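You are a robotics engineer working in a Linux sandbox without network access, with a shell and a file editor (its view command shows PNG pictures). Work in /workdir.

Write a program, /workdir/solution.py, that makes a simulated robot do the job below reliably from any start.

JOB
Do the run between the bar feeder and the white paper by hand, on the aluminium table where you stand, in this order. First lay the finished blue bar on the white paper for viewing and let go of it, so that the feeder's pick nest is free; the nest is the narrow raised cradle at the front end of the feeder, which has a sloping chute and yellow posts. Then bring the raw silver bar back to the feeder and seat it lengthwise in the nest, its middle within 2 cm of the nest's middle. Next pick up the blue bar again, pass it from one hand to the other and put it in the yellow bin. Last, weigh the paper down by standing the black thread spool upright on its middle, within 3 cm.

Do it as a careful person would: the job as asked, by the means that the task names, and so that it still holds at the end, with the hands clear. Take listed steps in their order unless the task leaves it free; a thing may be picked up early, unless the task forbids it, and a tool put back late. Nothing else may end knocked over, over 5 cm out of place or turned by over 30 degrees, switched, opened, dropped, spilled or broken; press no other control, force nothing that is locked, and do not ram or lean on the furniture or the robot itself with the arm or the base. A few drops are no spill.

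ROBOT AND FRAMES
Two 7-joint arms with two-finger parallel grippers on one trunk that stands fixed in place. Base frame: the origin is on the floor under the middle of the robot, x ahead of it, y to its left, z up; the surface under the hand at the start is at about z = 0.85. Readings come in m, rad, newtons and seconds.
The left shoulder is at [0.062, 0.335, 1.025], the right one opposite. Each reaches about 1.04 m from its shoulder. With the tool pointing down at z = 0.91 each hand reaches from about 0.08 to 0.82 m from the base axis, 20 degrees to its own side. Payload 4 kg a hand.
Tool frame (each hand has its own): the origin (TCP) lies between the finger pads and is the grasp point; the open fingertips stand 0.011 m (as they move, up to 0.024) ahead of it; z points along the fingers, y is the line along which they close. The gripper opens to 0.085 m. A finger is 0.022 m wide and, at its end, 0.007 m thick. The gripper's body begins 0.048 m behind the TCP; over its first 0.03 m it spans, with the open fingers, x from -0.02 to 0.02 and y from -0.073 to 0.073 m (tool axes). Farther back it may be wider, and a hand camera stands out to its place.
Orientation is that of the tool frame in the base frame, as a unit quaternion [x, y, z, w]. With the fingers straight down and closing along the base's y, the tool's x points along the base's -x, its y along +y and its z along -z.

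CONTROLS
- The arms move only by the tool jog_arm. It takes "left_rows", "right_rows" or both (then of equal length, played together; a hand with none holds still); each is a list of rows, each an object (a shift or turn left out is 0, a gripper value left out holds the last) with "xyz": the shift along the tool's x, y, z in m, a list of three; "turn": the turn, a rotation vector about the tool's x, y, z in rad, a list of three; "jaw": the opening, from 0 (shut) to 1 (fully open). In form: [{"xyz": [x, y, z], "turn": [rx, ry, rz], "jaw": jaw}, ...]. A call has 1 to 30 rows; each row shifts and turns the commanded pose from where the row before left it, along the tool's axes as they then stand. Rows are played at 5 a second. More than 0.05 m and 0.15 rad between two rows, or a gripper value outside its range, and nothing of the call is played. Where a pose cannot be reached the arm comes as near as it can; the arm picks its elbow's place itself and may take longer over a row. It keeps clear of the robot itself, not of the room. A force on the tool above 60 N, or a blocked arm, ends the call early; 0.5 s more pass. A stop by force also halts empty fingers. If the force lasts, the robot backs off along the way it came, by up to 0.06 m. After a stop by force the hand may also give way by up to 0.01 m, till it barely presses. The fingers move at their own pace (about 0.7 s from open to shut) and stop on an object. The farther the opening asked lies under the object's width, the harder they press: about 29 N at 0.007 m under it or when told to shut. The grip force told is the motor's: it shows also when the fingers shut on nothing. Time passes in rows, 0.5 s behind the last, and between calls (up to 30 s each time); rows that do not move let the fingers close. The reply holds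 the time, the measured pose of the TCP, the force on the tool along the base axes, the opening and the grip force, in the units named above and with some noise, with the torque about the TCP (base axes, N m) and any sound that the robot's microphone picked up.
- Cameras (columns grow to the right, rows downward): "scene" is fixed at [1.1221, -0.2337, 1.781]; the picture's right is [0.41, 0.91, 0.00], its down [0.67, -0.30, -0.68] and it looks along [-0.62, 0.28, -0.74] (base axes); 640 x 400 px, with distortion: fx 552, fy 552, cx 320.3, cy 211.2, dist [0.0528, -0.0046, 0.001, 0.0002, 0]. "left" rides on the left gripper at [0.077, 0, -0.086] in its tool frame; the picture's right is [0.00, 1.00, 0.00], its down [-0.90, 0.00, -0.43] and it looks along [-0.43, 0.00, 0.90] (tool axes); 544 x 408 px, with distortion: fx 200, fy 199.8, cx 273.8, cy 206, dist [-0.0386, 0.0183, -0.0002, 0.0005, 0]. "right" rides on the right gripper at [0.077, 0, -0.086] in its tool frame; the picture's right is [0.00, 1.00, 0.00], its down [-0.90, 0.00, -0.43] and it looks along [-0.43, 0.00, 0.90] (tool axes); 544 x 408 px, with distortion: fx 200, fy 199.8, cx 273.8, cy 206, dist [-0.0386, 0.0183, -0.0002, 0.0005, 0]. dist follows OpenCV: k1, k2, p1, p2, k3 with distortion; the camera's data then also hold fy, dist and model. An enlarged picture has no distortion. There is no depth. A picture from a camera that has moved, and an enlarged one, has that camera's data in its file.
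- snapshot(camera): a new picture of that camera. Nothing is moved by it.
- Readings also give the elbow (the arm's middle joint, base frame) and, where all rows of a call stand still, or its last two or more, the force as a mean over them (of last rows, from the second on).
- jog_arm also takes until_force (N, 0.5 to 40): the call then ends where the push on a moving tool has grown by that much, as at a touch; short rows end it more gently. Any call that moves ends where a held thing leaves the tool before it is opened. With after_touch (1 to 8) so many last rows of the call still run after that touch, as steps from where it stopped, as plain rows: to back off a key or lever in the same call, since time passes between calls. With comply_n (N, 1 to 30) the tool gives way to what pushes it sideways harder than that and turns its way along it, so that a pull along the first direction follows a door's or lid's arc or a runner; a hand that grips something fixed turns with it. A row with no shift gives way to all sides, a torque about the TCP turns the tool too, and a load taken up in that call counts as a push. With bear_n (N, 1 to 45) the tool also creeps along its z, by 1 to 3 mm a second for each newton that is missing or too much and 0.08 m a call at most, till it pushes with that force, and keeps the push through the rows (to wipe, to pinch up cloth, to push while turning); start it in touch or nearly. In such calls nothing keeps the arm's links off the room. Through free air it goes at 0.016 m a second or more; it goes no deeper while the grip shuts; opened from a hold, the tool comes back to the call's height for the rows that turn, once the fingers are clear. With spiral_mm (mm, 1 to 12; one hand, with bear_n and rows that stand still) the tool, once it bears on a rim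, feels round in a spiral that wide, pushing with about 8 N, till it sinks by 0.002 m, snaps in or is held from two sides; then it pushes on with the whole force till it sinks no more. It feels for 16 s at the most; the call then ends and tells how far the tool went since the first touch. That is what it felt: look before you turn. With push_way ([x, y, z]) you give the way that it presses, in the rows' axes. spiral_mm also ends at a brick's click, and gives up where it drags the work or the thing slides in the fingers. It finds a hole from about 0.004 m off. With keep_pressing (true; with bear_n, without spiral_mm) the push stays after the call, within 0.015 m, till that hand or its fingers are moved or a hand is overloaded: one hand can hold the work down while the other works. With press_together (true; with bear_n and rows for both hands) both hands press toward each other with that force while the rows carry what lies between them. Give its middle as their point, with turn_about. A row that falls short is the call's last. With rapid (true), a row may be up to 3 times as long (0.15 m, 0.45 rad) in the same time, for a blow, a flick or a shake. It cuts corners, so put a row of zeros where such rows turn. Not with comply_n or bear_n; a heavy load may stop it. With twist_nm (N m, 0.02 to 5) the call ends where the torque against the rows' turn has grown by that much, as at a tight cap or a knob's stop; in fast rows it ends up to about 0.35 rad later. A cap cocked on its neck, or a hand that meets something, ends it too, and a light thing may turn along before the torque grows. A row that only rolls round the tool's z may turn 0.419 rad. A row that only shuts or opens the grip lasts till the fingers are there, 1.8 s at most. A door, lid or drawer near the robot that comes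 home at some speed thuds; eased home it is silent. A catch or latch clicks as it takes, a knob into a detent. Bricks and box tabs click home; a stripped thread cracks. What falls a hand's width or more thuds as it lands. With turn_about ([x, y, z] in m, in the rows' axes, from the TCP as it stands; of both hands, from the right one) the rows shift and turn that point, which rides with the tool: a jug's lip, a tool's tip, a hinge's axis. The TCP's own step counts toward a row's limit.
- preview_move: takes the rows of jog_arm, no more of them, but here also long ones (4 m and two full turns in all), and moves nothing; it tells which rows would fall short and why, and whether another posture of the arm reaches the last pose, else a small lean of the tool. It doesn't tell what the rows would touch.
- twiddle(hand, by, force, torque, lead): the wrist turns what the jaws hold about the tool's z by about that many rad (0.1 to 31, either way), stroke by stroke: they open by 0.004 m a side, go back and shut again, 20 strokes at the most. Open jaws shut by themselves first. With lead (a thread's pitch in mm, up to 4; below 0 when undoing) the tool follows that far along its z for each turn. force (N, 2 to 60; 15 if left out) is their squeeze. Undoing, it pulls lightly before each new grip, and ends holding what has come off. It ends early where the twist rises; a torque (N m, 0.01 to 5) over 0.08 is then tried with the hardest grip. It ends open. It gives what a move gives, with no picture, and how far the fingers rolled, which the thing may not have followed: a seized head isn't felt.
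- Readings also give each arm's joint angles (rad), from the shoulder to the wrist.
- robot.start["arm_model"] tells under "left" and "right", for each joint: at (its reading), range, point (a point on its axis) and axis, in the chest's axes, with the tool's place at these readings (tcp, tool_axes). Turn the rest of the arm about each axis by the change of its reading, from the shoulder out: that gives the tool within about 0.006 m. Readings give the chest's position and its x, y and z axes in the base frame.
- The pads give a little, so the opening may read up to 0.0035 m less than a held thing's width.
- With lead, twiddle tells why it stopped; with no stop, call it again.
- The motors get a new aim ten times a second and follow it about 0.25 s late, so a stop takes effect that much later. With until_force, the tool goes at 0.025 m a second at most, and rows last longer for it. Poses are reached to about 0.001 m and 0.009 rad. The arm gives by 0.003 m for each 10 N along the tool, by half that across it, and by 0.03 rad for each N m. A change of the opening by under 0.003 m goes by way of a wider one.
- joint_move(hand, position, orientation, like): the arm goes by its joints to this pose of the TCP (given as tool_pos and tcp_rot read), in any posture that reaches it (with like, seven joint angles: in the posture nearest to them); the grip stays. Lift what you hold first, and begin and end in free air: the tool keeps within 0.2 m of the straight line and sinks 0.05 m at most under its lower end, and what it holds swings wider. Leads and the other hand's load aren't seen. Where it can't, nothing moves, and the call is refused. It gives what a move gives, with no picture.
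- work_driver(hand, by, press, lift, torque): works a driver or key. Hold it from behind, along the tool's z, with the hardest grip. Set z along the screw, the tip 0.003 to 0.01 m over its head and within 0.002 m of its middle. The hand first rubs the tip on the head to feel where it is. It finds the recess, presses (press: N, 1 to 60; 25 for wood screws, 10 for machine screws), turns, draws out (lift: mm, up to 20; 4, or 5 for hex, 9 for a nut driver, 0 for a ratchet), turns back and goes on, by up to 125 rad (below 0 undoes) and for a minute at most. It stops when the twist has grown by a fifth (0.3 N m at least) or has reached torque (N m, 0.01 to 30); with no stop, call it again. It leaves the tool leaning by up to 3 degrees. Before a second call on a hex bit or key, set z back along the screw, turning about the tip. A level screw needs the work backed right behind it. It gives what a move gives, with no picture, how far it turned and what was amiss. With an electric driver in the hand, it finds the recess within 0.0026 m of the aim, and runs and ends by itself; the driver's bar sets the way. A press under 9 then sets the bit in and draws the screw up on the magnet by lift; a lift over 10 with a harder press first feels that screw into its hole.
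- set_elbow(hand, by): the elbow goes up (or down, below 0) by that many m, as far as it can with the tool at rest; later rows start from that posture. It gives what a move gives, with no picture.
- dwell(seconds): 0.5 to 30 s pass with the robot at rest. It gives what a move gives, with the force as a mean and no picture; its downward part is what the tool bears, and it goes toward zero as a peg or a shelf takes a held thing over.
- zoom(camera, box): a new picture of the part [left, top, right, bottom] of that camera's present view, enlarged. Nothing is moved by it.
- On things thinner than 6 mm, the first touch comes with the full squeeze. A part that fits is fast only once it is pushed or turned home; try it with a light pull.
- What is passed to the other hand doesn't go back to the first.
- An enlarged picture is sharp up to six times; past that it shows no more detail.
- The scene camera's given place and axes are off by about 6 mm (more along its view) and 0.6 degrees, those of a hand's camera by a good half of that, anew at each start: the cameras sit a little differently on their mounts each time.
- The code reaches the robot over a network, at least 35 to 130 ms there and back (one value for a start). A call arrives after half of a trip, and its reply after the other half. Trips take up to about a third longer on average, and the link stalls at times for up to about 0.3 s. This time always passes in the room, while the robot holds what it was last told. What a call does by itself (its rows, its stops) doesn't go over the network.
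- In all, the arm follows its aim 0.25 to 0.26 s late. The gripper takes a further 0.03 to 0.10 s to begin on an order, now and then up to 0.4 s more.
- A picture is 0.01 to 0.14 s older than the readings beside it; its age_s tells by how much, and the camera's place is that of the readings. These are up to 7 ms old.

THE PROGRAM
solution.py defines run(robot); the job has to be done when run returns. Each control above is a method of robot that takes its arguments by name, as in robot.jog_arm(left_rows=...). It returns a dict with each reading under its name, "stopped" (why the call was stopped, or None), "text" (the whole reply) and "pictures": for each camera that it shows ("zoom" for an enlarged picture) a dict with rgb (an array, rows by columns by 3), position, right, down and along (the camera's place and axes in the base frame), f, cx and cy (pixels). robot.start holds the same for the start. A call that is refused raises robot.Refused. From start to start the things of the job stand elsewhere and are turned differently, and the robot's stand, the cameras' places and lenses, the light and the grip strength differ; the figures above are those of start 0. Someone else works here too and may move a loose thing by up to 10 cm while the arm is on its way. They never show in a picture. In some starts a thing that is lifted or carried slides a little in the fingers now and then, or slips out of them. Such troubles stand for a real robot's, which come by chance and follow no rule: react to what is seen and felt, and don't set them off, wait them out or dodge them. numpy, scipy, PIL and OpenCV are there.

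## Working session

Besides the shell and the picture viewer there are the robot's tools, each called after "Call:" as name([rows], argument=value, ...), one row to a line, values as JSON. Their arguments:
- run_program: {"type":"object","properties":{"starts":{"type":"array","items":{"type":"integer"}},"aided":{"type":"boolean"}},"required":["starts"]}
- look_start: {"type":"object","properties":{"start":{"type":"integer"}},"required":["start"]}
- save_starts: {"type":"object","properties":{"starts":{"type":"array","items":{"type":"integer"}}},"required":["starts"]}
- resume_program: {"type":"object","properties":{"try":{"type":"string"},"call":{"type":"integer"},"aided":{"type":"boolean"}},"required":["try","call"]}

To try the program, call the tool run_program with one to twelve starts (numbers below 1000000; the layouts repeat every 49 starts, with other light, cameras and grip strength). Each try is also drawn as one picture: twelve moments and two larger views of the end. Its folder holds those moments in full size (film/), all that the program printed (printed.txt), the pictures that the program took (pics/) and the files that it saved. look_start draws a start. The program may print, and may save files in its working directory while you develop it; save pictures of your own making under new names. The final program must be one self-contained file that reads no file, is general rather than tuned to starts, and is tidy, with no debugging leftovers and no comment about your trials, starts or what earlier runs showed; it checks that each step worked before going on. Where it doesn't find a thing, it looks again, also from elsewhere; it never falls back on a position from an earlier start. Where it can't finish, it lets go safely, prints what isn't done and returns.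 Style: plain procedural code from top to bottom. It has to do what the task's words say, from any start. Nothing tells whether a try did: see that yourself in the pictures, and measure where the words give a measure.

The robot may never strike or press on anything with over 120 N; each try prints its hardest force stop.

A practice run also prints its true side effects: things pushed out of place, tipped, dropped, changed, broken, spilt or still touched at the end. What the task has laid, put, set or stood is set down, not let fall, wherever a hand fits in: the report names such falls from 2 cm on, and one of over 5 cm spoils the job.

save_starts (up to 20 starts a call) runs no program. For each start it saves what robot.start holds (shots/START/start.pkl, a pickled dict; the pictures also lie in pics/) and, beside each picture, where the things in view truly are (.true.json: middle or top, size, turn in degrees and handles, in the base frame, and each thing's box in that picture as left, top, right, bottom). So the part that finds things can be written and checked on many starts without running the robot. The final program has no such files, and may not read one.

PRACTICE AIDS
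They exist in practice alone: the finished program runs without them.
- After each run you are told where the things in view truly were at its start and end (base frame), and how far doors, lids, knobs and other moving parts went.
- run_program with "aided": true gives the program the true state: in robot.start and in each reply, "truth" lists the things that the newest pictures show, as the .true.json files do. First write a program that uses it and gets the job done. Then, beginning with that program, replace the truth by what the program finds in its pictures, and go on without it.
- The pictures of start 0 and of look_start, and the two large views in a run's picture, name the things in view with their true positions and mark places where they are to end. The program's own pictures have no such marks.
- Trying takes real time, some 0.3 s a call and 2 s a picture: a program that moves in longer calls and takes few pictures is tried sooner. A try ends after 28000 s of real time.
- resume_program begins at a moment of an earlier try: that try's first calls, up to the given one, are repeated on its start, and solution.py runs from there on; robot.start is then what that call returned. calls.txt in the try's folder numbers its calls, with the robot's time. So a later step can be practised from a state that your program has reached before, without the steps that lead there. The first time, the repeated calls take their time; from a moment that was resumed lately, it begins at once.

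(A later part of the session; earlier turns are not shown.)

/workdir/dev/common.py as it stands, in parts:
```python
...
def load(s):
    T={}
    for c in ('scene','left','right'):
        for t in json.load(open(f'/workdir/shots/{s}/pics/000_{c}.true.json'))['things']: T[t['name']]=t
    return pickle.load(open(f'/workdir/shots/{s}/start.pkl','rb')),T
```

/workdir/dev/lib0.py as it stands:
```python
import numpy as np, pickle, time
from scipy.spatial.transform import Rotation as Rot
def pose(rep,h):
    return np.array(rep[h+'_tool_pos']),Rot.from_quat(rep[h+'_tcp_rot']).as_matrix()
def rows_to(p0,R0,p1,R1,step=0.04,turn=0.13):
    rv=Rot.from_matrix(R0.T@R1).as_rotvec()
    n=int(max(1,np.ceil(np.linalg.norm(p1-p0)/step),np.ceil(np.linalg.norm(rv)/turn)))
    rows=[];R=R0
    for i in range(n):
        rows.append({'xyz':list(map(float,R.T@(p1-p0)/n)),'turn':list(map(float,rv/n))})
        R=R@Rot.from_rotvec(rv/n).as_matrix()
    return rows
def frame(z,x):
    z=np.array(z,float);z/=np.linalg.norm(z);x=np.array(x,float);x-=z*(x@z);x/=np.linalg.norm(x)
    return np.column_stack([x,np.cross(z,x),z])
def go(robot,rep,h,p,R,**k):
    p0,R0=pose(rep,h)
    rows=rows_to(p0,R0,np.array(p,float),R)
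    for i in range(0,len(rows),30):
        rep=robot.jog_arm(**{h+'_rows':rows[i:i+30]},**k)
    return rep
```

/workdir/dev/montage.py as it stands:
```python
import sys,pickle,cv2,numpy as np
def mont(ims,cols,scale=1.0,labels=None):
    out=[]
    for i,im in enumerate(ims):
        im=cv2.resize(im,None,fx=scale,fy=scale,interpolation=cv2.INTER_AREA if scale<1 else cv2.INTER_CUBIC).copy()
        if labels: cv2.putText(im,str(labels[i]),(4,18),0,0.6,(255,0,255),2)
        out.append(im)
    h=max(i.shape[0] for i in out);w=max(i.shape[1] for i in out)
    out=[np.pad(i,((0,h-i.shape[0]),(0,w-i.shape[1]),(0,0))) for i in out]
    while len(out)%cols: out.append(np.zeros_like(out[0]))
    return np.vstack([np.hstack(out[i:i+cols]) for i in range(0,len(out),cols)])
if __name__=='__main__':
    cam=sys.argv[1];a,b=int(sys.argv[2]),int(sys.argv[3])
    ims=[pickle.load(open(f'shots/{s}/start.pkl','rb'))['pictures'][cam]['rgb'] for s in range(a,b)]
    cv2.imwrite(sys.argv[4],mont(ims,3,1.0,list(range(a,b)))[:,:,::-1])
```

View /workdir/dev/v.png

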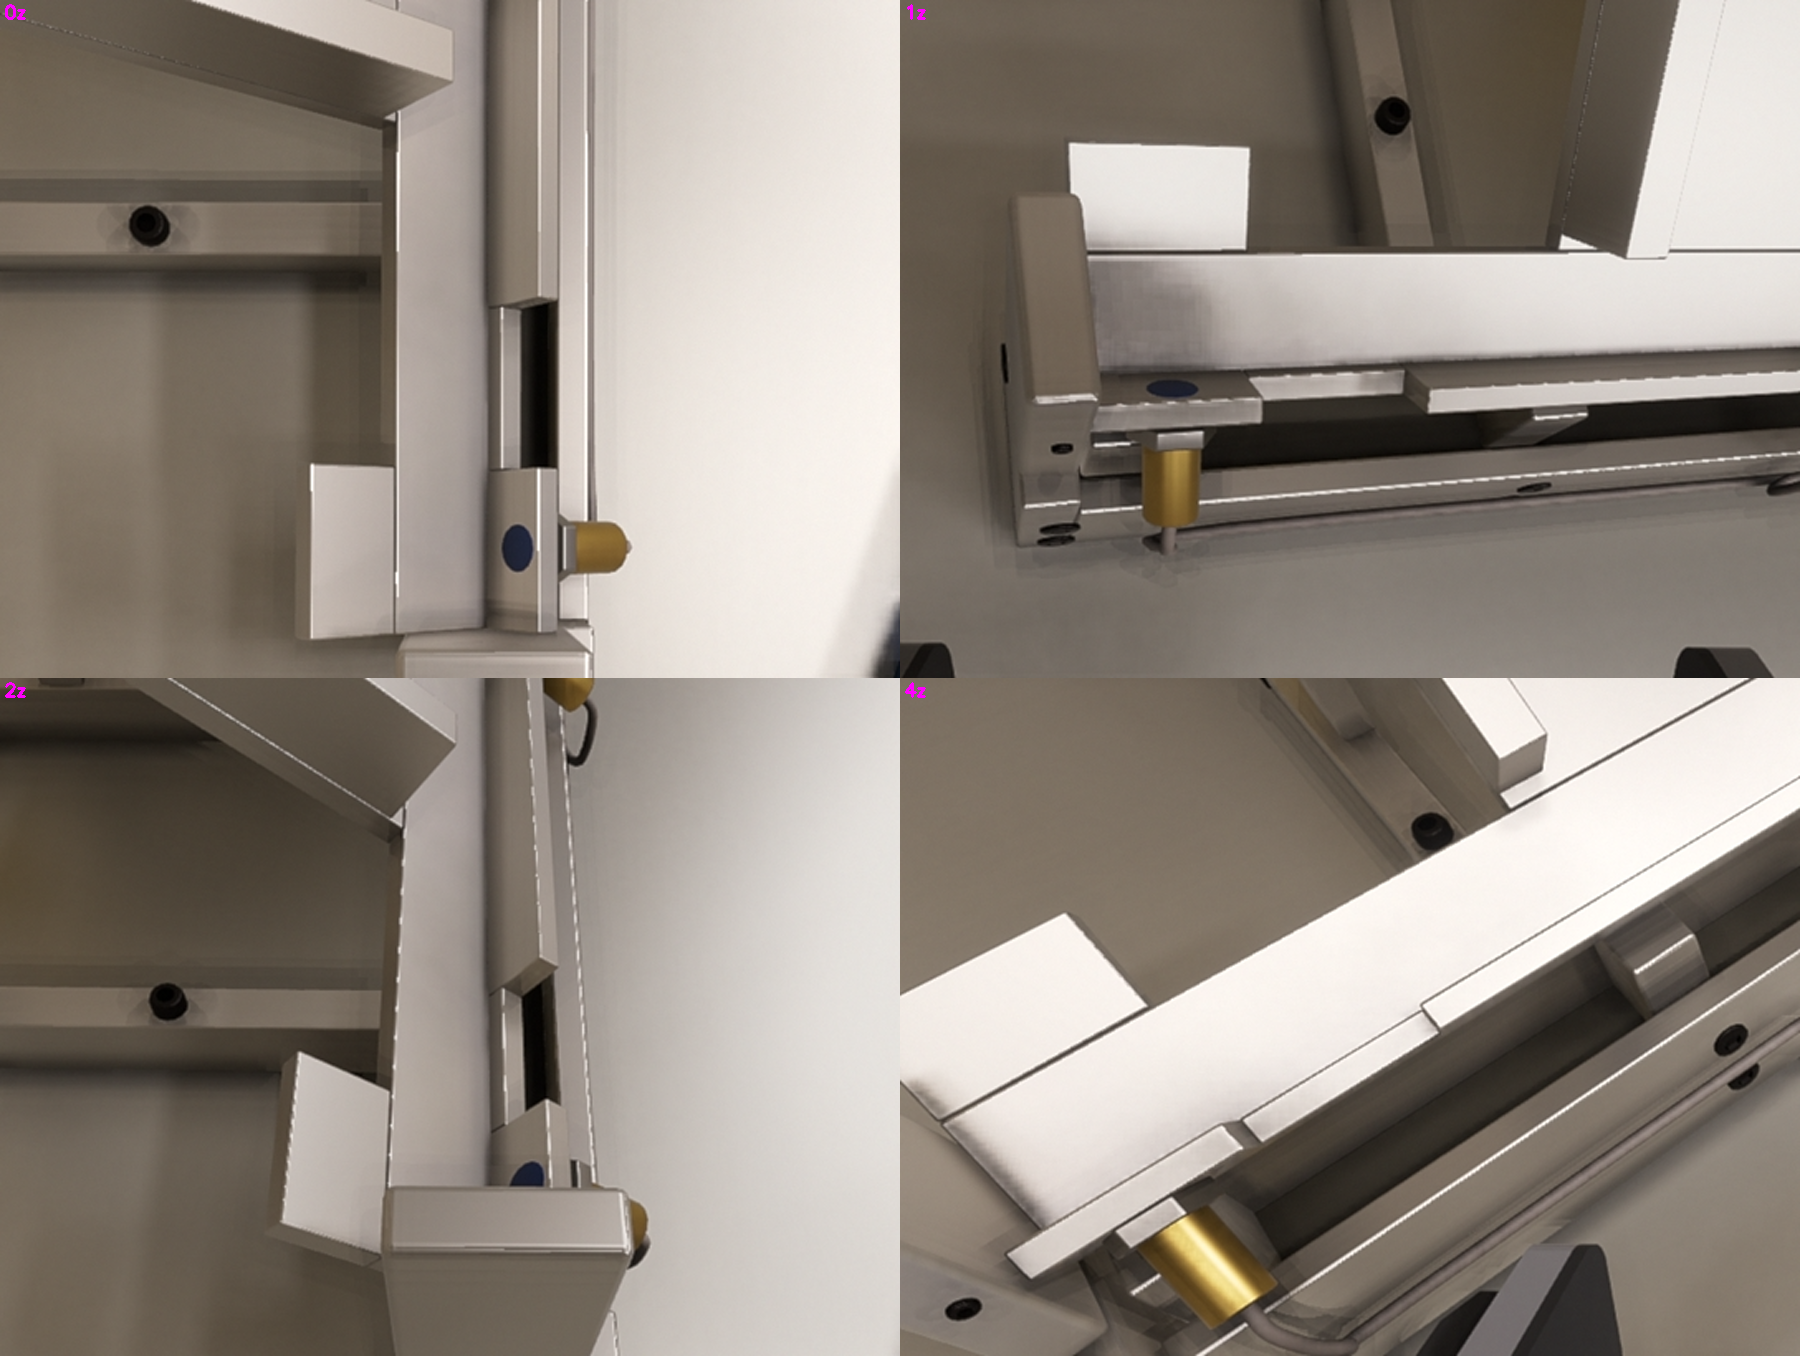

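```bash
cd /workdir; cat > dev/tri.py <<'E'
import pickle,numpy as np
from scipy.optimize import least_squares
from scipy.spatial.transform import Rotation as Rot
P=pickle.load(open('/workdir/runs/003_start0/pics.pkl','rb'))
off={'0z':(0,0),'1z':(900,0),'2z':(0,678),'4z':(900,678)}
pts={'bolt':{'0z':(148,223),'1z':(1393,110),'2z':(168,997),'4z':(1435,826)},
'flapFarHi':{'0z':(311,464),'1z':(1249,147),'2z':(299,1052),'4z':(1066,913)},
'flapNearHi':{'0z':(310,638),'1z':(1069,143),'2z':(279,1224)},
'flapFarLo':{'0z':(393,466),'1z':(1246,249),'2z':(388,1092),'4z':(1147,1006)},
'floorNearHi':{'0z':(398,633),'4z':(945,1125)},
'nlipFarTopIn':{'0z':(536,468),'1z':(1261,398),'2z':(548,1100),'4z':(1224,1123)},
'nlipFarTopOut':{'0z':(555,468),'1z':(1262,421),'2z':(561,1109),'4z':(1243,1148)},
'nlipNearTopIn':{'0z':(540,631),'4z':(1007,1254)},
'flipTopIn':{'0z':(541,297),'1z':(1428,391),'2z':(541,960),'4z':(1422,1006)},
'flipTopOut':{'0z':(557,300),'1z':(1428,414),'2z':(557,968),'4z':(1440,1033)},
'flipBaseIn':{'0z':(490,306),'1z':(1404,370),'2z':(490,992)},
'sensor':{'0z':(517,548),'1z':(1172,388)},
'wallTopNear':{'0z':(452,82),'1z':(1627,258),'2z':(456,742),'4z':(1500,760)},
'wallTopFar':{'0z':(453,30),'1z':(1666,257),'2z':(456,714),'4z':(1546,733)},
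'wallBotNear':{'0z':(397,112),'1z':(1560,236),'2z':(398,815),'4z':(1503,793)},
'stopHiFar':{'0z':(402,652),'1z':(1080,195),'2z':(388,1188)},
'stopLoFar':{'0z':(590,652),'1z':(1097,400),'2z':(624,1188)},
'stopLoNear':{'1z':(1035,400),'2z':(632,1252)},
'stopHiNear':{'1z':(1016,195),'2z':(385,1250)}}
names=list(pts)
def res(x):
    r=[]
    for i,n in enumerate(names):
        X=x[6+3*i:9+3*i]
        for k,(u,v) in pts[n].items():
            p=P[k];u=(u-off[k][0]+.5)*544/900-.5;v=(v-off[k][1]+.5)*410/678-.5
            R=np.column_stack([p['right'],p['down'],p['along']])
            c=Rot.from_rotvec(x[3:6]).as_matrix().T@(R.T@(X-p['position'])-x[:3])
            r+=[p['cx']+p['f']*c[0]/c[2]-u,p['cy']+p['f']*c[1]/c[2]-v]
    return np.r_[r,x[:3]/0.003,x[3:6]/0.006]
x=np.r_[np.zeros(6),np.tile([0.76,0.24,0.92],len(names))]
s=least_squares(res,x,loss='soft_l1');x=s.x
print(x[:6],np.sqrt(np.mean(res(x)**2)))
c=np.array([0.761,0.237,0.926]);a=np.radians(38)
S=np.array([0,np.cos(a),np.sin(a)]);N=np.array([0,-np.sin(a),np.cos(a)])
for i,n in enumerate(names):
    X=x[6+3*i:9+3*i];d=X-c
    print(n.ljust(14),X.round(4),'rel mm',(d*1000).round(1),' s,n',round(d@S*1000,1),round(d@N*1000,1))
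E
python3 dev/tri.py
```

```text
[-2.79847093e-03 -1.06339760e-03  2.21551825e-03 -6.37424019e-03
 -3.90714810e-05 -5.27706986e-03] 0.8654571046057733
bolt           [0.8063 0.3207 0.873 ] rel mm [ 45.3  83.7 -53. ]  s,n 33.4 -93.3
flapFarHi      [0.7415 0.2711 0.9357] rel mm [-19.5  34.1   9.7]  s,n 32.8 -13.3
flapNearHi     [0.7073 0.2714 0.935 ] rel mm [-53.7  34.4   9. ]  s,n 32.7 -14.1
flapFarLo      [0.7416 0.2556 0.9237] rel mm [-19.4  18.6  -2.3]  s,n 13.2 -13.3
floorNearHi    [0.7072 0.2545 0.9231] rel mm [-53.8  17.5  -2.9]  s,n 12.0 -13.1
nlipFarTopIn   [0.7416 0.2251 0.9213] rel mm [-19.4 -11.9  -4.7]  s,n -12.2 3.6
nlipFarTopOut  [0.7416 0.2213 0.9182] rel mm [-19.4 -15.7  -7.8]  s,n -17.1 3.5
nlipNearTopIn  [0.7073 0.2247 0.922 ] rel mm [-53.7 -12.3  -4. ]  s,n -12.1 4.4
flipTopIn      [0.7778 0.2247 0.9209] rel mm [ 16.8 -12.3  -5.1]  s,n -12.8 3.6
flipTopOut     [0.7779 0.2208 0.9178] rel mm [ 16.9 -16.2  -8.2]  s,n -17.8 3.6
flipBaseIn     [0.7788 0.2348 0.9087] rel mm [ 17.8  -2.2 -17.3]  s,n -12.4 -12.2
sensor         [0.7247 0.2293 0.9168] rel mm [-36.3  -7.7  -9.2]  s,n -11.7 -2.5
wallTopNear    [0.8143 0.2433 0.9446] rel mm [53.3  6.3 18.6]  s,n 16.4 10.8
wallTopFar     [0.8239 0.2434 0.9447] rel mm [62.9  6.4 18.7]  s,n 16.5 10.8
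wallBotNear    [0.8144 0.2561 0.9268] rel mm [53.4 19.1  0.8]  s,n 15.5 -11.2
stopHiFar      [0.7062 0.2528 0.9501] rel mm [-54.8  15.8  24.1]  s,n 27.2 9.3
stopLoFar      [0.7061 0.2176 0.9504] rel mm [-54.9 -19.4  24.4]  s,n -0.2 31.2
stopLoNear     [0.6959 0.2175 0.9509] rel mm [-65.1 -19.5  24.9]  s,n 0.0 31.6
stopHiNear     [0.6962 0.253  0.9495] rel mm [-64.8  16.   23.5]  s,n 27.0 8.6
```

```bash
cd /workdir; cat >> dev/lib0.py <<'E'
def zoom_at(robot,cam,pic,X,half):
    d=np.array(X)-pic['position']
    u=pic['cx']+pic['f']*(d@pic['right'])/(d@pic['along']);v=pic['cy']+pic['f']*(d@pic['down'])/(d@pic['along'])
    w=pic['f']*half/np.linalg.norm(d)
    b=[int(max(0,u-w)),int(max(0,v-w*.75)),int(min(544,u+w)),int(min(408,v+w*.75))]
    return robot.zoom(camera=cam,box=b)['pictures']['zoom']
E
cat dev/lib0.py > solution.py; cat >> solution.py <<'E'
def run(robot):
    rep=robot.start
    pics={}
    def shot(name,cam,X,half):
        s=robot.snapshot(camera=cam); pic=s['pictures'][cam]; pics[name]=pic
        pics[name+'z']=zoom_at(robot,cam,pic,X,half)
        pics[name+'z']['rep']={k:v for k,v in s.items() if k not in('pictures',cam)}
        print(name,s['left_tool_pos'],s['left_opening'],s['left_joint angles'],s['right_tool_pos'],s['right_joint angles'])
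    rep=go(robot,rep,'left',[0.45,0.2,1.2],frame([0,0,-1],[0,-1,0]))
    rep=go(robot,rep,'right',[0.45,-0.2,1.2],frame([0,0,-1],[0,1,0]) if 0 else frame([0,0,-1],[0,-1,0]))
    rep=go(robot,rep,'right',[0.45,-0.15,1.22],frame([0,0.9,-0.43],[0,-0.43,-0.9]))
    shot('g0','right',[0.45,0.2,1.27],0.17)
    rep=robot.jog_arm(left_rows=[{'jaw':0.5},{},{},{}])
    shot('g1','right',[0.45,0.2,1.24],0.12)
    rep=go(robot,rep,'left',[0.45,0.2,1.2],frame([0,0,-1],[1,0,0]))
    shot('g2','right',[0.45,0.2,1.29],0.19)
    rep=robot.jog_arm(left_rows=[{'jaw':1.0},{},{},{}])
    rep=go(robot,rep,'right',[0.45,-0.2,1.2],frame([0,0,-1],[0,-1,0]))
    rep=go(robot,rep,'right',[0.42,-0.25,1.15],frame([0,0,-1],[-1,0,0]))
    shot('b0','right',[0.423,-0.296,0.9],0.2)
    rep=go(robot,rep,'right',[0.36,-0.12,1.15],frame([0,0,-1],[-1,0,0]))
    shot('b1','right',[0.423,-0.296,0.9],0.2)
    rep=go(robot,rep,'right',[0.40,-0.4,1.2],frame([0,0,-1],[-1,0,0]))
    shot('b2','right',[0.423,-0.296,0.9],0.2)
    views=[([0.66,0.24,1.2],[0.5,0,-0.86],[1,0,0],[0.88,0.33,0.95],0.33),([0.62,0.28,1.0],[0.9,0,-0.3],[0,0,1],[0.83,0.36,0.97],0.24),
      ([0.80,0.02,0.93],[0.5,0.75,-0.4],[0,0,1],[0.82,0.22,0.9],0.17),([0.88,0.2,1.05],[0.7,0,-0.7],[1,0,0],[0.88,0.22,0.9],0.16),([0.80,0.16,1.05],[0.6,0,-0.8],[1,0,0],[0.80,0.22,0.9],0.16)]
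    for i,(p,z,x,X,half) in enumerate(views):
        rep=go(robot,rep,'left',p,frame(z,x))
        shot(f'f{i}','left',X,half)
    rep=go(robot,rep,'left',[0.5,0.33,1.05],frame([0.3,0,-0.9],[1,0,0]))
    shot('s0','left',[0.56,0.417,0.9],0.09)
    rep=go(robot,rep,'left',[0.43,0.09,1.02],frame([0.3,0,-0.9],[1,0,0]))
    shot('r0','left',[0.456,0.093,0.862],0.09)
    pickle.dump(pics,open('pics.pkl','wb'))
E
```

```text
(no output)
```

Call:
run_program(starts=[0], aided=true)

```text
start 0: the program crashed; ended at 9 s after 5 calls; force stops 0; side effects: none; picture: runs/004_start0/film.png
truly, at the start (base frame, m): finished anodised bar middle [0.695, 0.107, 0.862], turned 70.0 degrees; sheet of paper middle [0.668, -0.098, 0.85]; raw aluminium bar middle [0.456, 0.093, 0.862], turned -90.0 degrees; bar feeder middle [0.968, 0.332, 0.981], turned -90.0 degrees; done bin top [0.423, -0.296, 0.854], turned -148.0 degrees; thread spool middle [0.56, 0.417, 0.895], turned -42.0 degrees; part-used thread spool middle [0.33, 0.18, 0.895], turned -90.0 degrees; yellow parts bin middle [0.423, -0.296, 0.912], turned -148.0 degrees
truly, at the end (base frame, m): finished anodised bar middle [0.695, 0.107, 0.862], turned 70.0 degrees; sheet of paper middle [0.668, -0.098, 0.85]; raw aluminium bar middle [0.456, 0.093, 0.862], turned -90.0 degrees; bar feeder middle [0.968, 0.332, 0.981], turned -90.0 degrees; done bin top [0.423, -0.296, 0.854], turned -148.0 degrees; thread spool middle [0.56, 0.417, 0.895], turned -42.0 degrees; part-used thread spool middle [0.33, 0.18, 0.895], turned -90.0 degrees; yellow parts bin middle [0.423, -0.296, 0.912], turned -148.0 degrees
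Traceback (most recent call last):
  File "solution.py", line 39, in run
    shot('g0','right',[0.45,0.2,1.27],0.17)
    ~~~~^^^^^^^^^^^^^^^^^^^^^^^^^^^^^^^^^^^
  File "solution.py", line 35, in shot
    print(name,s['left_tool_pos'],s['left_opening'],s['left_joint angles'],s['right_tool_pos'],s['right_joint angles'])
               ~^^^^^^^^^^^^^^^^^
KeyError: 'left_tool_pos'
```

```bash
cd /workdir; python3 - <<'E'
s=open('solution.py').read()
s=s.replace("        pics[name+'z']['rep']=","        print(list(s),s['text']); s=rep\n        pics[name+'z']['rep']=")
open('solution.py','w').write(s)
E
```

```text
(no output)
```

Call:
run_program(starts=[0], aided=true)

```text
start 0: the program ran to its end; ended at 46 s after 43 calls; force stops 0; side effects: none; picture: runs/005_start0/film.png
truly, at the start (base frame, m): finished anodised bar middle [0.695, 0.107, 0.862], turned 70.0 degrees; sheet of paper middle [0.668, -0.098, 0.85]; raw aluminium bar middle [0.456, 0.093, 0.862], turned -90.0 degrees; bar feeder middle [0.968, 0.332, 0.981], turned -90.0 degrees; done bin top [0.423, -0.296, 0.854], turned -148.0 degrees; thread spool middle [0.56, 0.417, 0.895], turned -42.0 degrees; part-used thread spool middle [0.33, 0.18, 0.895], turned -90.0 degrees; yellow parts bin middle [0.423, -0.296, 0.912], turned -148.0 degrees
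truly, at the end (base frame, m): finished anodised bar middle [0.695, 0.107, 0.862], turned 70.0 degrees; sheet of paper middle [0.668, -0.098, 0.85]; raw aluminium bar middle [0.456, 0.093, 0.862], turned -90.0 degrees; bar feeder middle [0.968, 0.332, 0.981], turned -90.0 degrees; done bin top [0.423, -0.296, 0.854], turned -148.0 degrees; thread spool middle [0.56, 0.417, 0.895], turned -42.0 degrees; part-used thread spool middle [0.33, 0.18, 0.895], turned -90.0 degrees; yellow parts bin middle [0.423, -0.296, 0.912], turned -148.0 degrees
truly, parts that move: feeder ram slides from 0 (shut) to 124 (open) mm: 0 at the start, 0 to 0 on the way, 0 at the end; main switch turns from 0 (shut) to 90 (open) degrees: 90 at the start, 90 to 90 on the way, 90 at the end
.065, -0.028, 1.827, 1.281] [0.4485, -0.15, 1.2186] [-0.241, 1.511, -3.06, 1.59, 1.318, 1.958, 3.061]
['stopped', 'text', 'taken', 'truth', 'pictures'] taken
g2 [0.4503, 0.1995, 1.1997] 0.0427 [0.525, 0.255, 0.309, 1.075, -0.079, 1.82, -0.253] [0.4485, -0.15, 1.2185] [-0.241, 1.511, -3.06, 1.59, 1.318, 1.958, 3.061]
['stopped', 'text', 'taken', 'truth', 'pictures'] taken
b0 [0.4503, 0.1992, 1.1999] 0.0851 [0.527, 0.255, 0.307, 1.075, -0.079, 1.82, -0.253] [0.4177, -0.2499, 1.151] [-0.681, 0.611, -1.74, 1.358, 0.63, 1.845, 2.236]
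['stopped', 'text', 'taken', 'truth', 'pictures'] taken
b1 [0.4503, 0.1992, 1.1998] 0.0851 [0.527, 0.255, 0.307, 1.075, -0.079, 1.82, -0.253] [0.36, -0.1187, 1.1477] [-0.319, 0.513, -1.597, 1.367, 0.522, 1.765, 1.965]
['stopped', 'text', 'taken', 'truth', 'pictures'] taken
b2 [0.4504, 0.1991, 1.1998] 0.0851 [0.527, 0.255, 0.307, 1.073, -0.079, 1.82, -0.253] [0.4012, -0.4024, 1.2015] [-1.079, 0.618, -1.862, 1.225, 0.66, 2.023, 2.63]
['stopped', 'text', 'taken', 'truth', 'pictures'] taken
f0 [0.658, 0.2417, 1.1999] 0.0851 [0.424, 0.347, 0.379, 1.087, -0.082, 1.208, -0.091] [0.4014, -0.4026, 1.2014] [-1.079, 0.618, -1.862, 1.225, 0.661, 2.021, 2.63]
['stopped', 'text', 'taken', 'truth', 'pictures'] taken
f1 [0.6229, 0.2775, 1.0001] 0.0851 [0.777, 0.572, 0.799, 2.424, 0.08, -0.962, -0.445] [0.4015, -0.4024, 1.2014] [-1.079, 0.618, -1.862, 1.225, 0.661, 2.021, 2.63]
['stopped', 'text', 'taken', 'truth', 'pictures'] taken
f2 [0.7836, 0.05, 0.9383] 0.0851 [0.78, 1.504, 1.531, 0.047, -0.356, 1.627, -1.532] [0.4017, -0.4021, 1.2014] [-1.077, 0.618, -1.861, 1.225, 0.661, 2.021, 2.63]
['stopped', 'text', 'taken', 'truth', 'pictures'] taken
f3 [0.8792, 0.1987, 1.0499] 0.0851 [0.407, 0.824, 0.48, 0.937, -0.323, 0.658, -0.038] [0.4019, -0.4023, 1.2012] [-1.077, 0.618, -1.861, 1.225, 0.661, 2.021, 2.63]
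['stopped', 'text', 'taken', 'truth', 'pictures'] taken
f4 [0.798, 0.1627, 1.0503] 0.0851 [0.525, 0.716, 0.51, 1.052, -0.264, 0.813, -0.112] [0.4019, -0.4023, 1.2013] [-1.077, 0.618, -1.861, 1.225, 0.661, 2.021, 2.63]
['stopped', 'text', 'taken', 'truth', 'pictures'] taken
s0 [0.5019, 0.3266, 1.0498] 0.0851 [0.482, 0.106, 0.525, 1.801, -0.07, 0.923, 0.061] [0.4019, -0.4023, 1.2013] [-1.077, 0.618, -1.861, 1.225, 0.661, 2.021, 2.63]
['stopped', 'text', 'taken', 'truth', 'pictures'] taken
r0 [0.4274, 0.0918, 1.0189] 0.0851 [0.993, 0.169, 0.323, 1.826, 0.183, 0.909, -0.778] [0.4019, -0.4023, 1.2012] [-1.077, 0.618, -1.861, 1.225, 0.661, 2.021, 2.63]
```

```bash
cd /workdir; python3 - <<'E'
import pickle,cv2,sys
sys.path.insert(0,'dev')
from montage import mont
P=pickle.load(open('runs/005_start0/pics.pkl','rb'))
K=['g0z','g1z','g2z','b0z','b1z','b2z']
cv2.imwrite('dev/v.png',mont([P[k]['rgb'] for k in K],3,1.0,K)[:,:,::-1])
K=['f0z','f1z','f2z','f3z','s0z','r0z']
cv2.imwrite('dev/v2.png',mont([P[k]['rgb'] for k in K],3,1.0,K)[:,:,::-1])
print({k:v['rgb'].shape for k,v in P.items() if 'z' in k})
print(P['g0z']['rep']['truth'])
E
```

```text
{'g0z': (410, 544, 3), 'g1z': (410, 544, 3), 'g2z': (410, 544, 3), 'b0z': (410, 544, 3), 'b1z': (410, 544, 3), 'b2z': (410, 544, 3), 'f0z': (410, 544, 3), 'f1z': (410, 544, 3), 'f2z': (410, 544, 3), 'f3z': (410, 544, 3), 'f4z': (410, 544, 3), 's0z': (410, 544, 3), 'r0z': (410, 544, 3)}
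[{'name': 'finished anodised bar', 'centre': [0.695, 0.107, 0.862], 'size': [0.025, 0.105, 0.025], 'yaw': 70.0, 'tilt': 0, 'foot_top_z': [0.85, 0.875]}, {'name': 'sheet of paper', 'centre': [0.668, -0.098, 0.85], 'corners': [[0.775, -0.238, 0.85], [0.777, 0.041, 0.85], [0.561, 0.042, 0.85], [0.559, -0.237, 0.85]], 'top_z': 0.85}, {'name': 'raw aluminium bar', 'centre': [0.456, 0.093, 0.862], 'size': [0.025, 0.105, 0.025], 'yaw': -90.0, 'tilt': 0, 'foot_top_z': [0.85, 0.875]}, {'name': 'bar feeder', 'centre': [0.968, 0.332, 0.981], 'size': [0.266, 0.545, 0.262], 'yaw': -90.0, 'tilt': 0, 'foot_top_z': [0.85, 1.112]}, {'name': 'done bin', 'top': [0.423, -0.296, 0.854], 'size': [0.136, 0.221], 'yaw': -148.0}, {'name': 'thread spool', 'centre': [0.56, 0.417, 0.895], 'size': [0.071, 0.071, 0.09], 'yaw': -42.0, 'tilt': 0, 'foot_top_z': [0.85, 0.94]}, {'name': 'part-used thread spool', 'centre': [0.33, 0.18, 0.895], 'size': [0.057, 0.057, 0.09], 'yaw': -90.0, 'tilt': 0, 'foot_top_z': [0.85, 0.94]}, {'name': 'yellow parts bin', 'centre': [0.423, -0.296, 0.912], 'size': [0.15, 0.235, 0.125], 'yaw': -148.0, 'tilt': 0, 'foot_top_z': [0.85, 0.975], 'handles': [[0.363, -0.199, 0.915]]}]
```

View /workdir/dev/v.png

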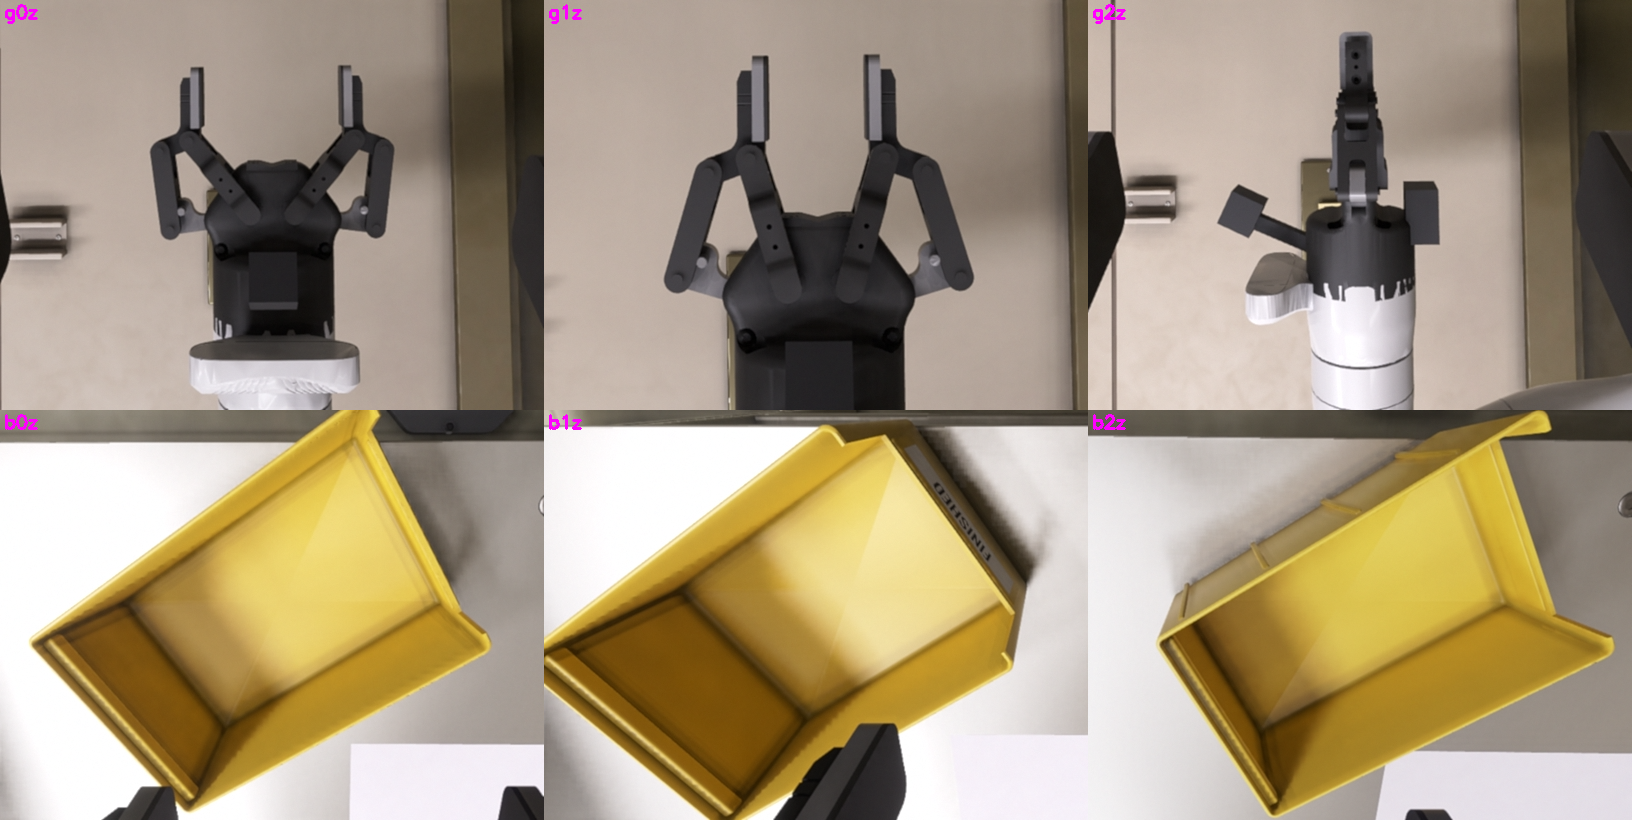

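View /workdir/dev/v2.png

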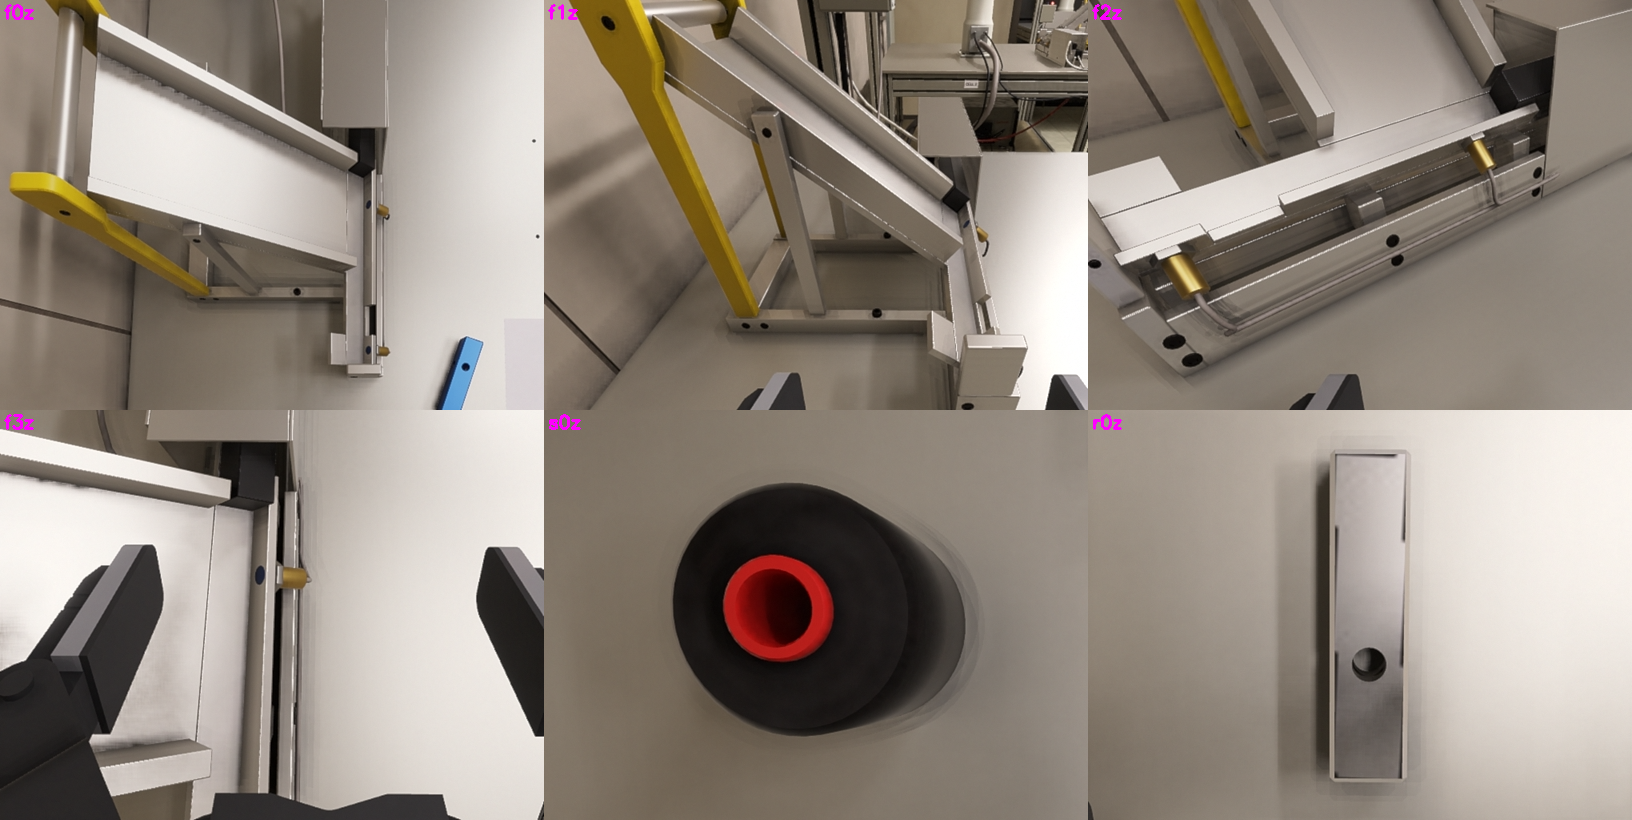

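```bash
cd /workdir; cat > dev/meas.py <<'E'
import pickle,numpy as np
from scipy.spatial.transform import Rotation as Rot
P=pickle.load(open('/workdir/runs/005_start0/pics.pkl','rb'))
def ray(p,u,v): return p['right']*(u-p['cx'])/p['f']+p['down']*(v-p['cy'])/p['fy' if 'fy' in p else 'f']+p['along']
def tool(k,pts,ox,oy,dy=0):
    p=P[k];r=p['rep'];R=Rot.from_quat(r['left_tcp_rot']).as_matrix();t=np.array(r['left_tool_pos'])
    for n,(u,v,*d) in pts.items():
        d=d[0] if d else 0
        w=ray(p,u-ox,v-oy);X=p['position']+w*(t[1]-d-p['position'][1])/w[1]
        print(k,n.ljust(12),(R.T@(X-t)*1000).round(0))
tool('g0z',{'tipL in':(204,67,.011),'tipL out':(191,67,.011),'back top':(181,79,.007),'back bot':(181,130,.007),'pad bot':(204,128,.011),'knuckle':(151,146,.013),'knuckleTop':(160,139,.013),'elbow':(160,233,.013),'palm':(247,161,.015),'palmR':(296,161,.015),'inner':(199,137,.019),'inner2':(260,210,.019),'bodyL':(205,215,0.02),'wristL':(214,300),'wristR':(334,300),'cam':(248,253,.085),'cam2':(297,309,.085),'visL':(190,350,.06),'visR':(360,350,.06),'visB':(275,394,.07),'tipR in':(338,66,.011),'knR':(394,146,.013),'elR':(386,233,.013)},0,0)
tool('g1z',{'tipL in':(768,56,.011),'tipL out':(751,56,.011),'back top':(738,75,.007),'back bot':(738,140,.007),'pad bot':(768,140,.011),'knuckle':(695,168,.013),'elbow':(664,278,.013),'palm':(785,213,.015),'tipR':(864,55,.011),'elR':(974,277,.013),'knR':(941,168,.013)},544,0)
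tool('g2z',{'tipL':(1339,32,.028),'tipR':(1372,32,.028),'linkL':(1333,130,.03),'linkR':(1383,130,.03),'lowL':(1331,185,.02),'lowR':(1387,185,.02),'wrTopL':(1307,225),'wrTop':(1340,208,.03),'wrR':(1414,290),'wrL':(1310,290),'wrL2':(1312,400),'wrR2':(1414,400),'cam1':(1237,184,.01),'cam2':(1217,222,.01),'cam3':(1248,238,.01),'cam4':(1267,201,.01),'box1':(1403,181,.01),'box2':(1438,181,.01),'box3':(1439,244,.01),'vis1':(1246,290,.04),'vis2':(1270,253,-0.04),'vis3':(1260,324,.04)},1088,0)
# feeder
off={'f0z':(0,0),'f1z':(544,0),'f2z':(1088,0),'f3z':(0,410)}
def tri(obs):
    A=np.zeros((3,3));b=np.zeros(3)
    for k,(u,v) in obs.items():
        p=P[k];R=np.column_stack([p['right'],p['down'],p['along']]);x=np.array([-2.8e-3,-1.06e-3,2.2e-3]);dR=Rot.from_rotvec([-6.4e-3,0,-5.3e-3]).as_matrix()
        w=R@dR@R.T@ray(p,u-off[k][0],v-off[k][1]);w/=np.linalg.norm(w);M=np.eye(3)-np.outer(w,w);A+=M;b+=M@(p['position']+R@x)
    return np.linalg.solve(A,b)
c=np.array([0.761,0.237,0.926]);a=np.radians(38)
S=np.array([0,np.cos(a),np.sin(a)]);N=np.array([0,-np.sin(a),np.cos(a)])
for n,o in {'postbolt':{'f0z':(65,213),'f1z':(609,23)},'railbolt':{'f0z':(297,292),'f1z':(877,313)},'strutbolt':{'f0z':(198,240),'f1z':(766,132)},
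 'postfoot':{'f0z':(205,297),'f1z':(746,318)},'railend':{'f0z':(186,290),'f1z':(727,319)},'strutfoot':{'f0z':(252,294),'f1z':(815,313)},
 'wall near top':{'f0z':(88,178),'f1z':(653,16)},'wall far top':{'f0z':(100,14),'f1z':(740,7)},'far wall lo':{'f0z':(358,153),'f1z':(954,186),'f2z':(1504,64),'f3z':(231,480)},
 'far wall lo in':{'f2z':(1497,66),'f3z':(231,504),'f0z':(358,162)},
 'cover L':{'f0z':(322,127),'f1z':(918,155),'f2z':(1487,6),'f3z':(148,440)},'cover R':{'f0z':(387,128),'f1z':(979,156),'f2z':(1556,28),'f3z':(293,441)},
 'brass2 end':{'f0z':(388,212),'f2z':(1487,165),'f3z':(305,579)},'brass1 end':{'f0z':(388,351),'f2z':(1194,290)},'sensor2':{'f0z':(368,204),'f3z':(259,575)},
 'lip end':{'f2z':(1533,104),'f3z':(276,504)},'base end':{'f2z':(1541,152),'f3z':(296,491)},'wallfoot':{'f0z':(130,333),'f1z':(614,367)}}.items():
    d=tri(o)-c;print(n.ljust(14),(d*1000).round(1),' s,n',round(d@S*1000,1),round(d@N*1000,1))
E
python3 dev/meas.py
```

```text
g0z tipL in      [ 11. -40.  14.]
g0z tipL out     [ 11. -48.  14.]
g0z back top     [  7. -55.   7.]
g0z back bot     [  7. -55. -24.]
g0z pad bot      [ 11. -41. -23.]
g0z knuckle      [ 13. -73. -33.]
g0z knuckleTop   [ 13. -67. -29.]
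g0z elbow        [ 13. -67. -85.]
g0z palm         [ 15. -15. -42.]
g0z palmR        [ 15.  15. -42.]
g0z inner        [ 19. -43. -27.]
g0z inner2       [ 19.  -7. -71.]
g0z bodyL        [ 20. -40. -73.]
g0z wristL       [  -0.  -36. -129.]
g0z wristR       [   0.   37. -129.]
g0z cam          [ 85. -12. -80.]
g0z cam2         [  85.   12. -108.]
g0z visL         [  60.  -44. -137.]
g0z visR         [  60.   46. -137.]
g0z visB         [  70.    1. -156.]
g0z tipR in      [11. 41. 14.]
g0z knR          [ 13.  73. -34.]
g0z elR          [ 13.  68. -86.]
g1z tipL in      [ 11. -21.  27.]
g1z tipL out     [ 11. -29.  27.]
g1z back top     [  7. -35.  19.]
g1z back bot     [  7. -35. -10.]
g1z pad bot      [ 11. -22. -10.]
g1z knuckle      [ 13. -53. -21.]
g1z elbow        [ 13. -67. -68.]
g1z palm         [ 15. -15. -41.]
g1z tipR         [11. 20. 27.]
g1z elR          [ 13.  66. -69.]
g1z knR          [ 13.  52. -22.]
g2z tipL         [11. 28. 26.]
g2z tipR         [-10.  28.  26.]
g2z linkL        [ 16.  30. -37.]
g2z linkR        [-16.  30. -37.]
g2z lowL         [ 19.  20. -74.]
g2z lowR         [-18.  20. -74.]
g2z wrTopL       [  37.    0. -105.]
g2z wrTop        [ 13.  30. -87.]
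g2z wrR          [ -35.   -0. -149.]
g2z wrL          [  36.    0. -148.]
g2z wrL2         [  36.    0. -222.]
g2z wrR2         [ -33.   -0. -222.]
g2z cam1         [ 83.  11. -74.]
g2z cam2         [ 97.  11. -99.]
g2z cam3         [  76.   11. -110.]
g2z cam4         [ 63.  11. -86.]
g2z box1         [-29.  10. -74.]
g2z box2         [-52.  10. -74.]
g2z box3         [ -52.   10. -116.]
g2z vis1         [  72.   41. -134.]
g2z vis2         [  69.  -39. -135.]
g2z vis3         [  63.   41. -155.]
postbolt       [ 38.6 206.6 159.1]  s,n 260.8 -1.8
railbolt       [ 43.1  83.4 -53.2]  s,n 32.9 -93.3
strutbolt      [ 42.9 141.1 106.1]  s,n 176.5 -3.2
postfoot       [ 35.7 205.3 -53.9]  s,n 128.6 -168.9
railend        [ 49.6 236.6 -69.3]  s,n 143.7 -200.3
strutfoot      [ 39.4 141.4 -50.3]  s,n 80.5 -126.7
wall near top  [ 62.6 194.  160.1]  s,n 251.4 6.7
wall far top   [184.6 191.8 160.3]  s,n 249.9 8.3
far wall lo    [183.2   5.8  15.1]  s,n 13.9 8.4
far wall lo in [172.4   4.9  17.6]  s,n 14.7 10.9
cover L        [197.   44.1  39.7]  s,n 59.2 4.1
cover R        [195.8 -24.6  40.6]  s,n 5.7 47.1
brass2 end     [136.5 -32.2 -22.7]  s,n -39.4 2.0
brass1 end     [-36.5 -31.8 -22.8]  s,n -39.1 1.6
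sensor2        [138.1  -7.3  -8.6]  s,n -11.1 -2.3
lip end        [179.4 -19.1  -0.8]  s,n -15.5 11.2
base end       [192.7 -25.3 -35.5]  s,n -41.8 -12.4
wallfoot       [ -9.8 311.5 -70.9]  s,n 201.8 -247.6
```

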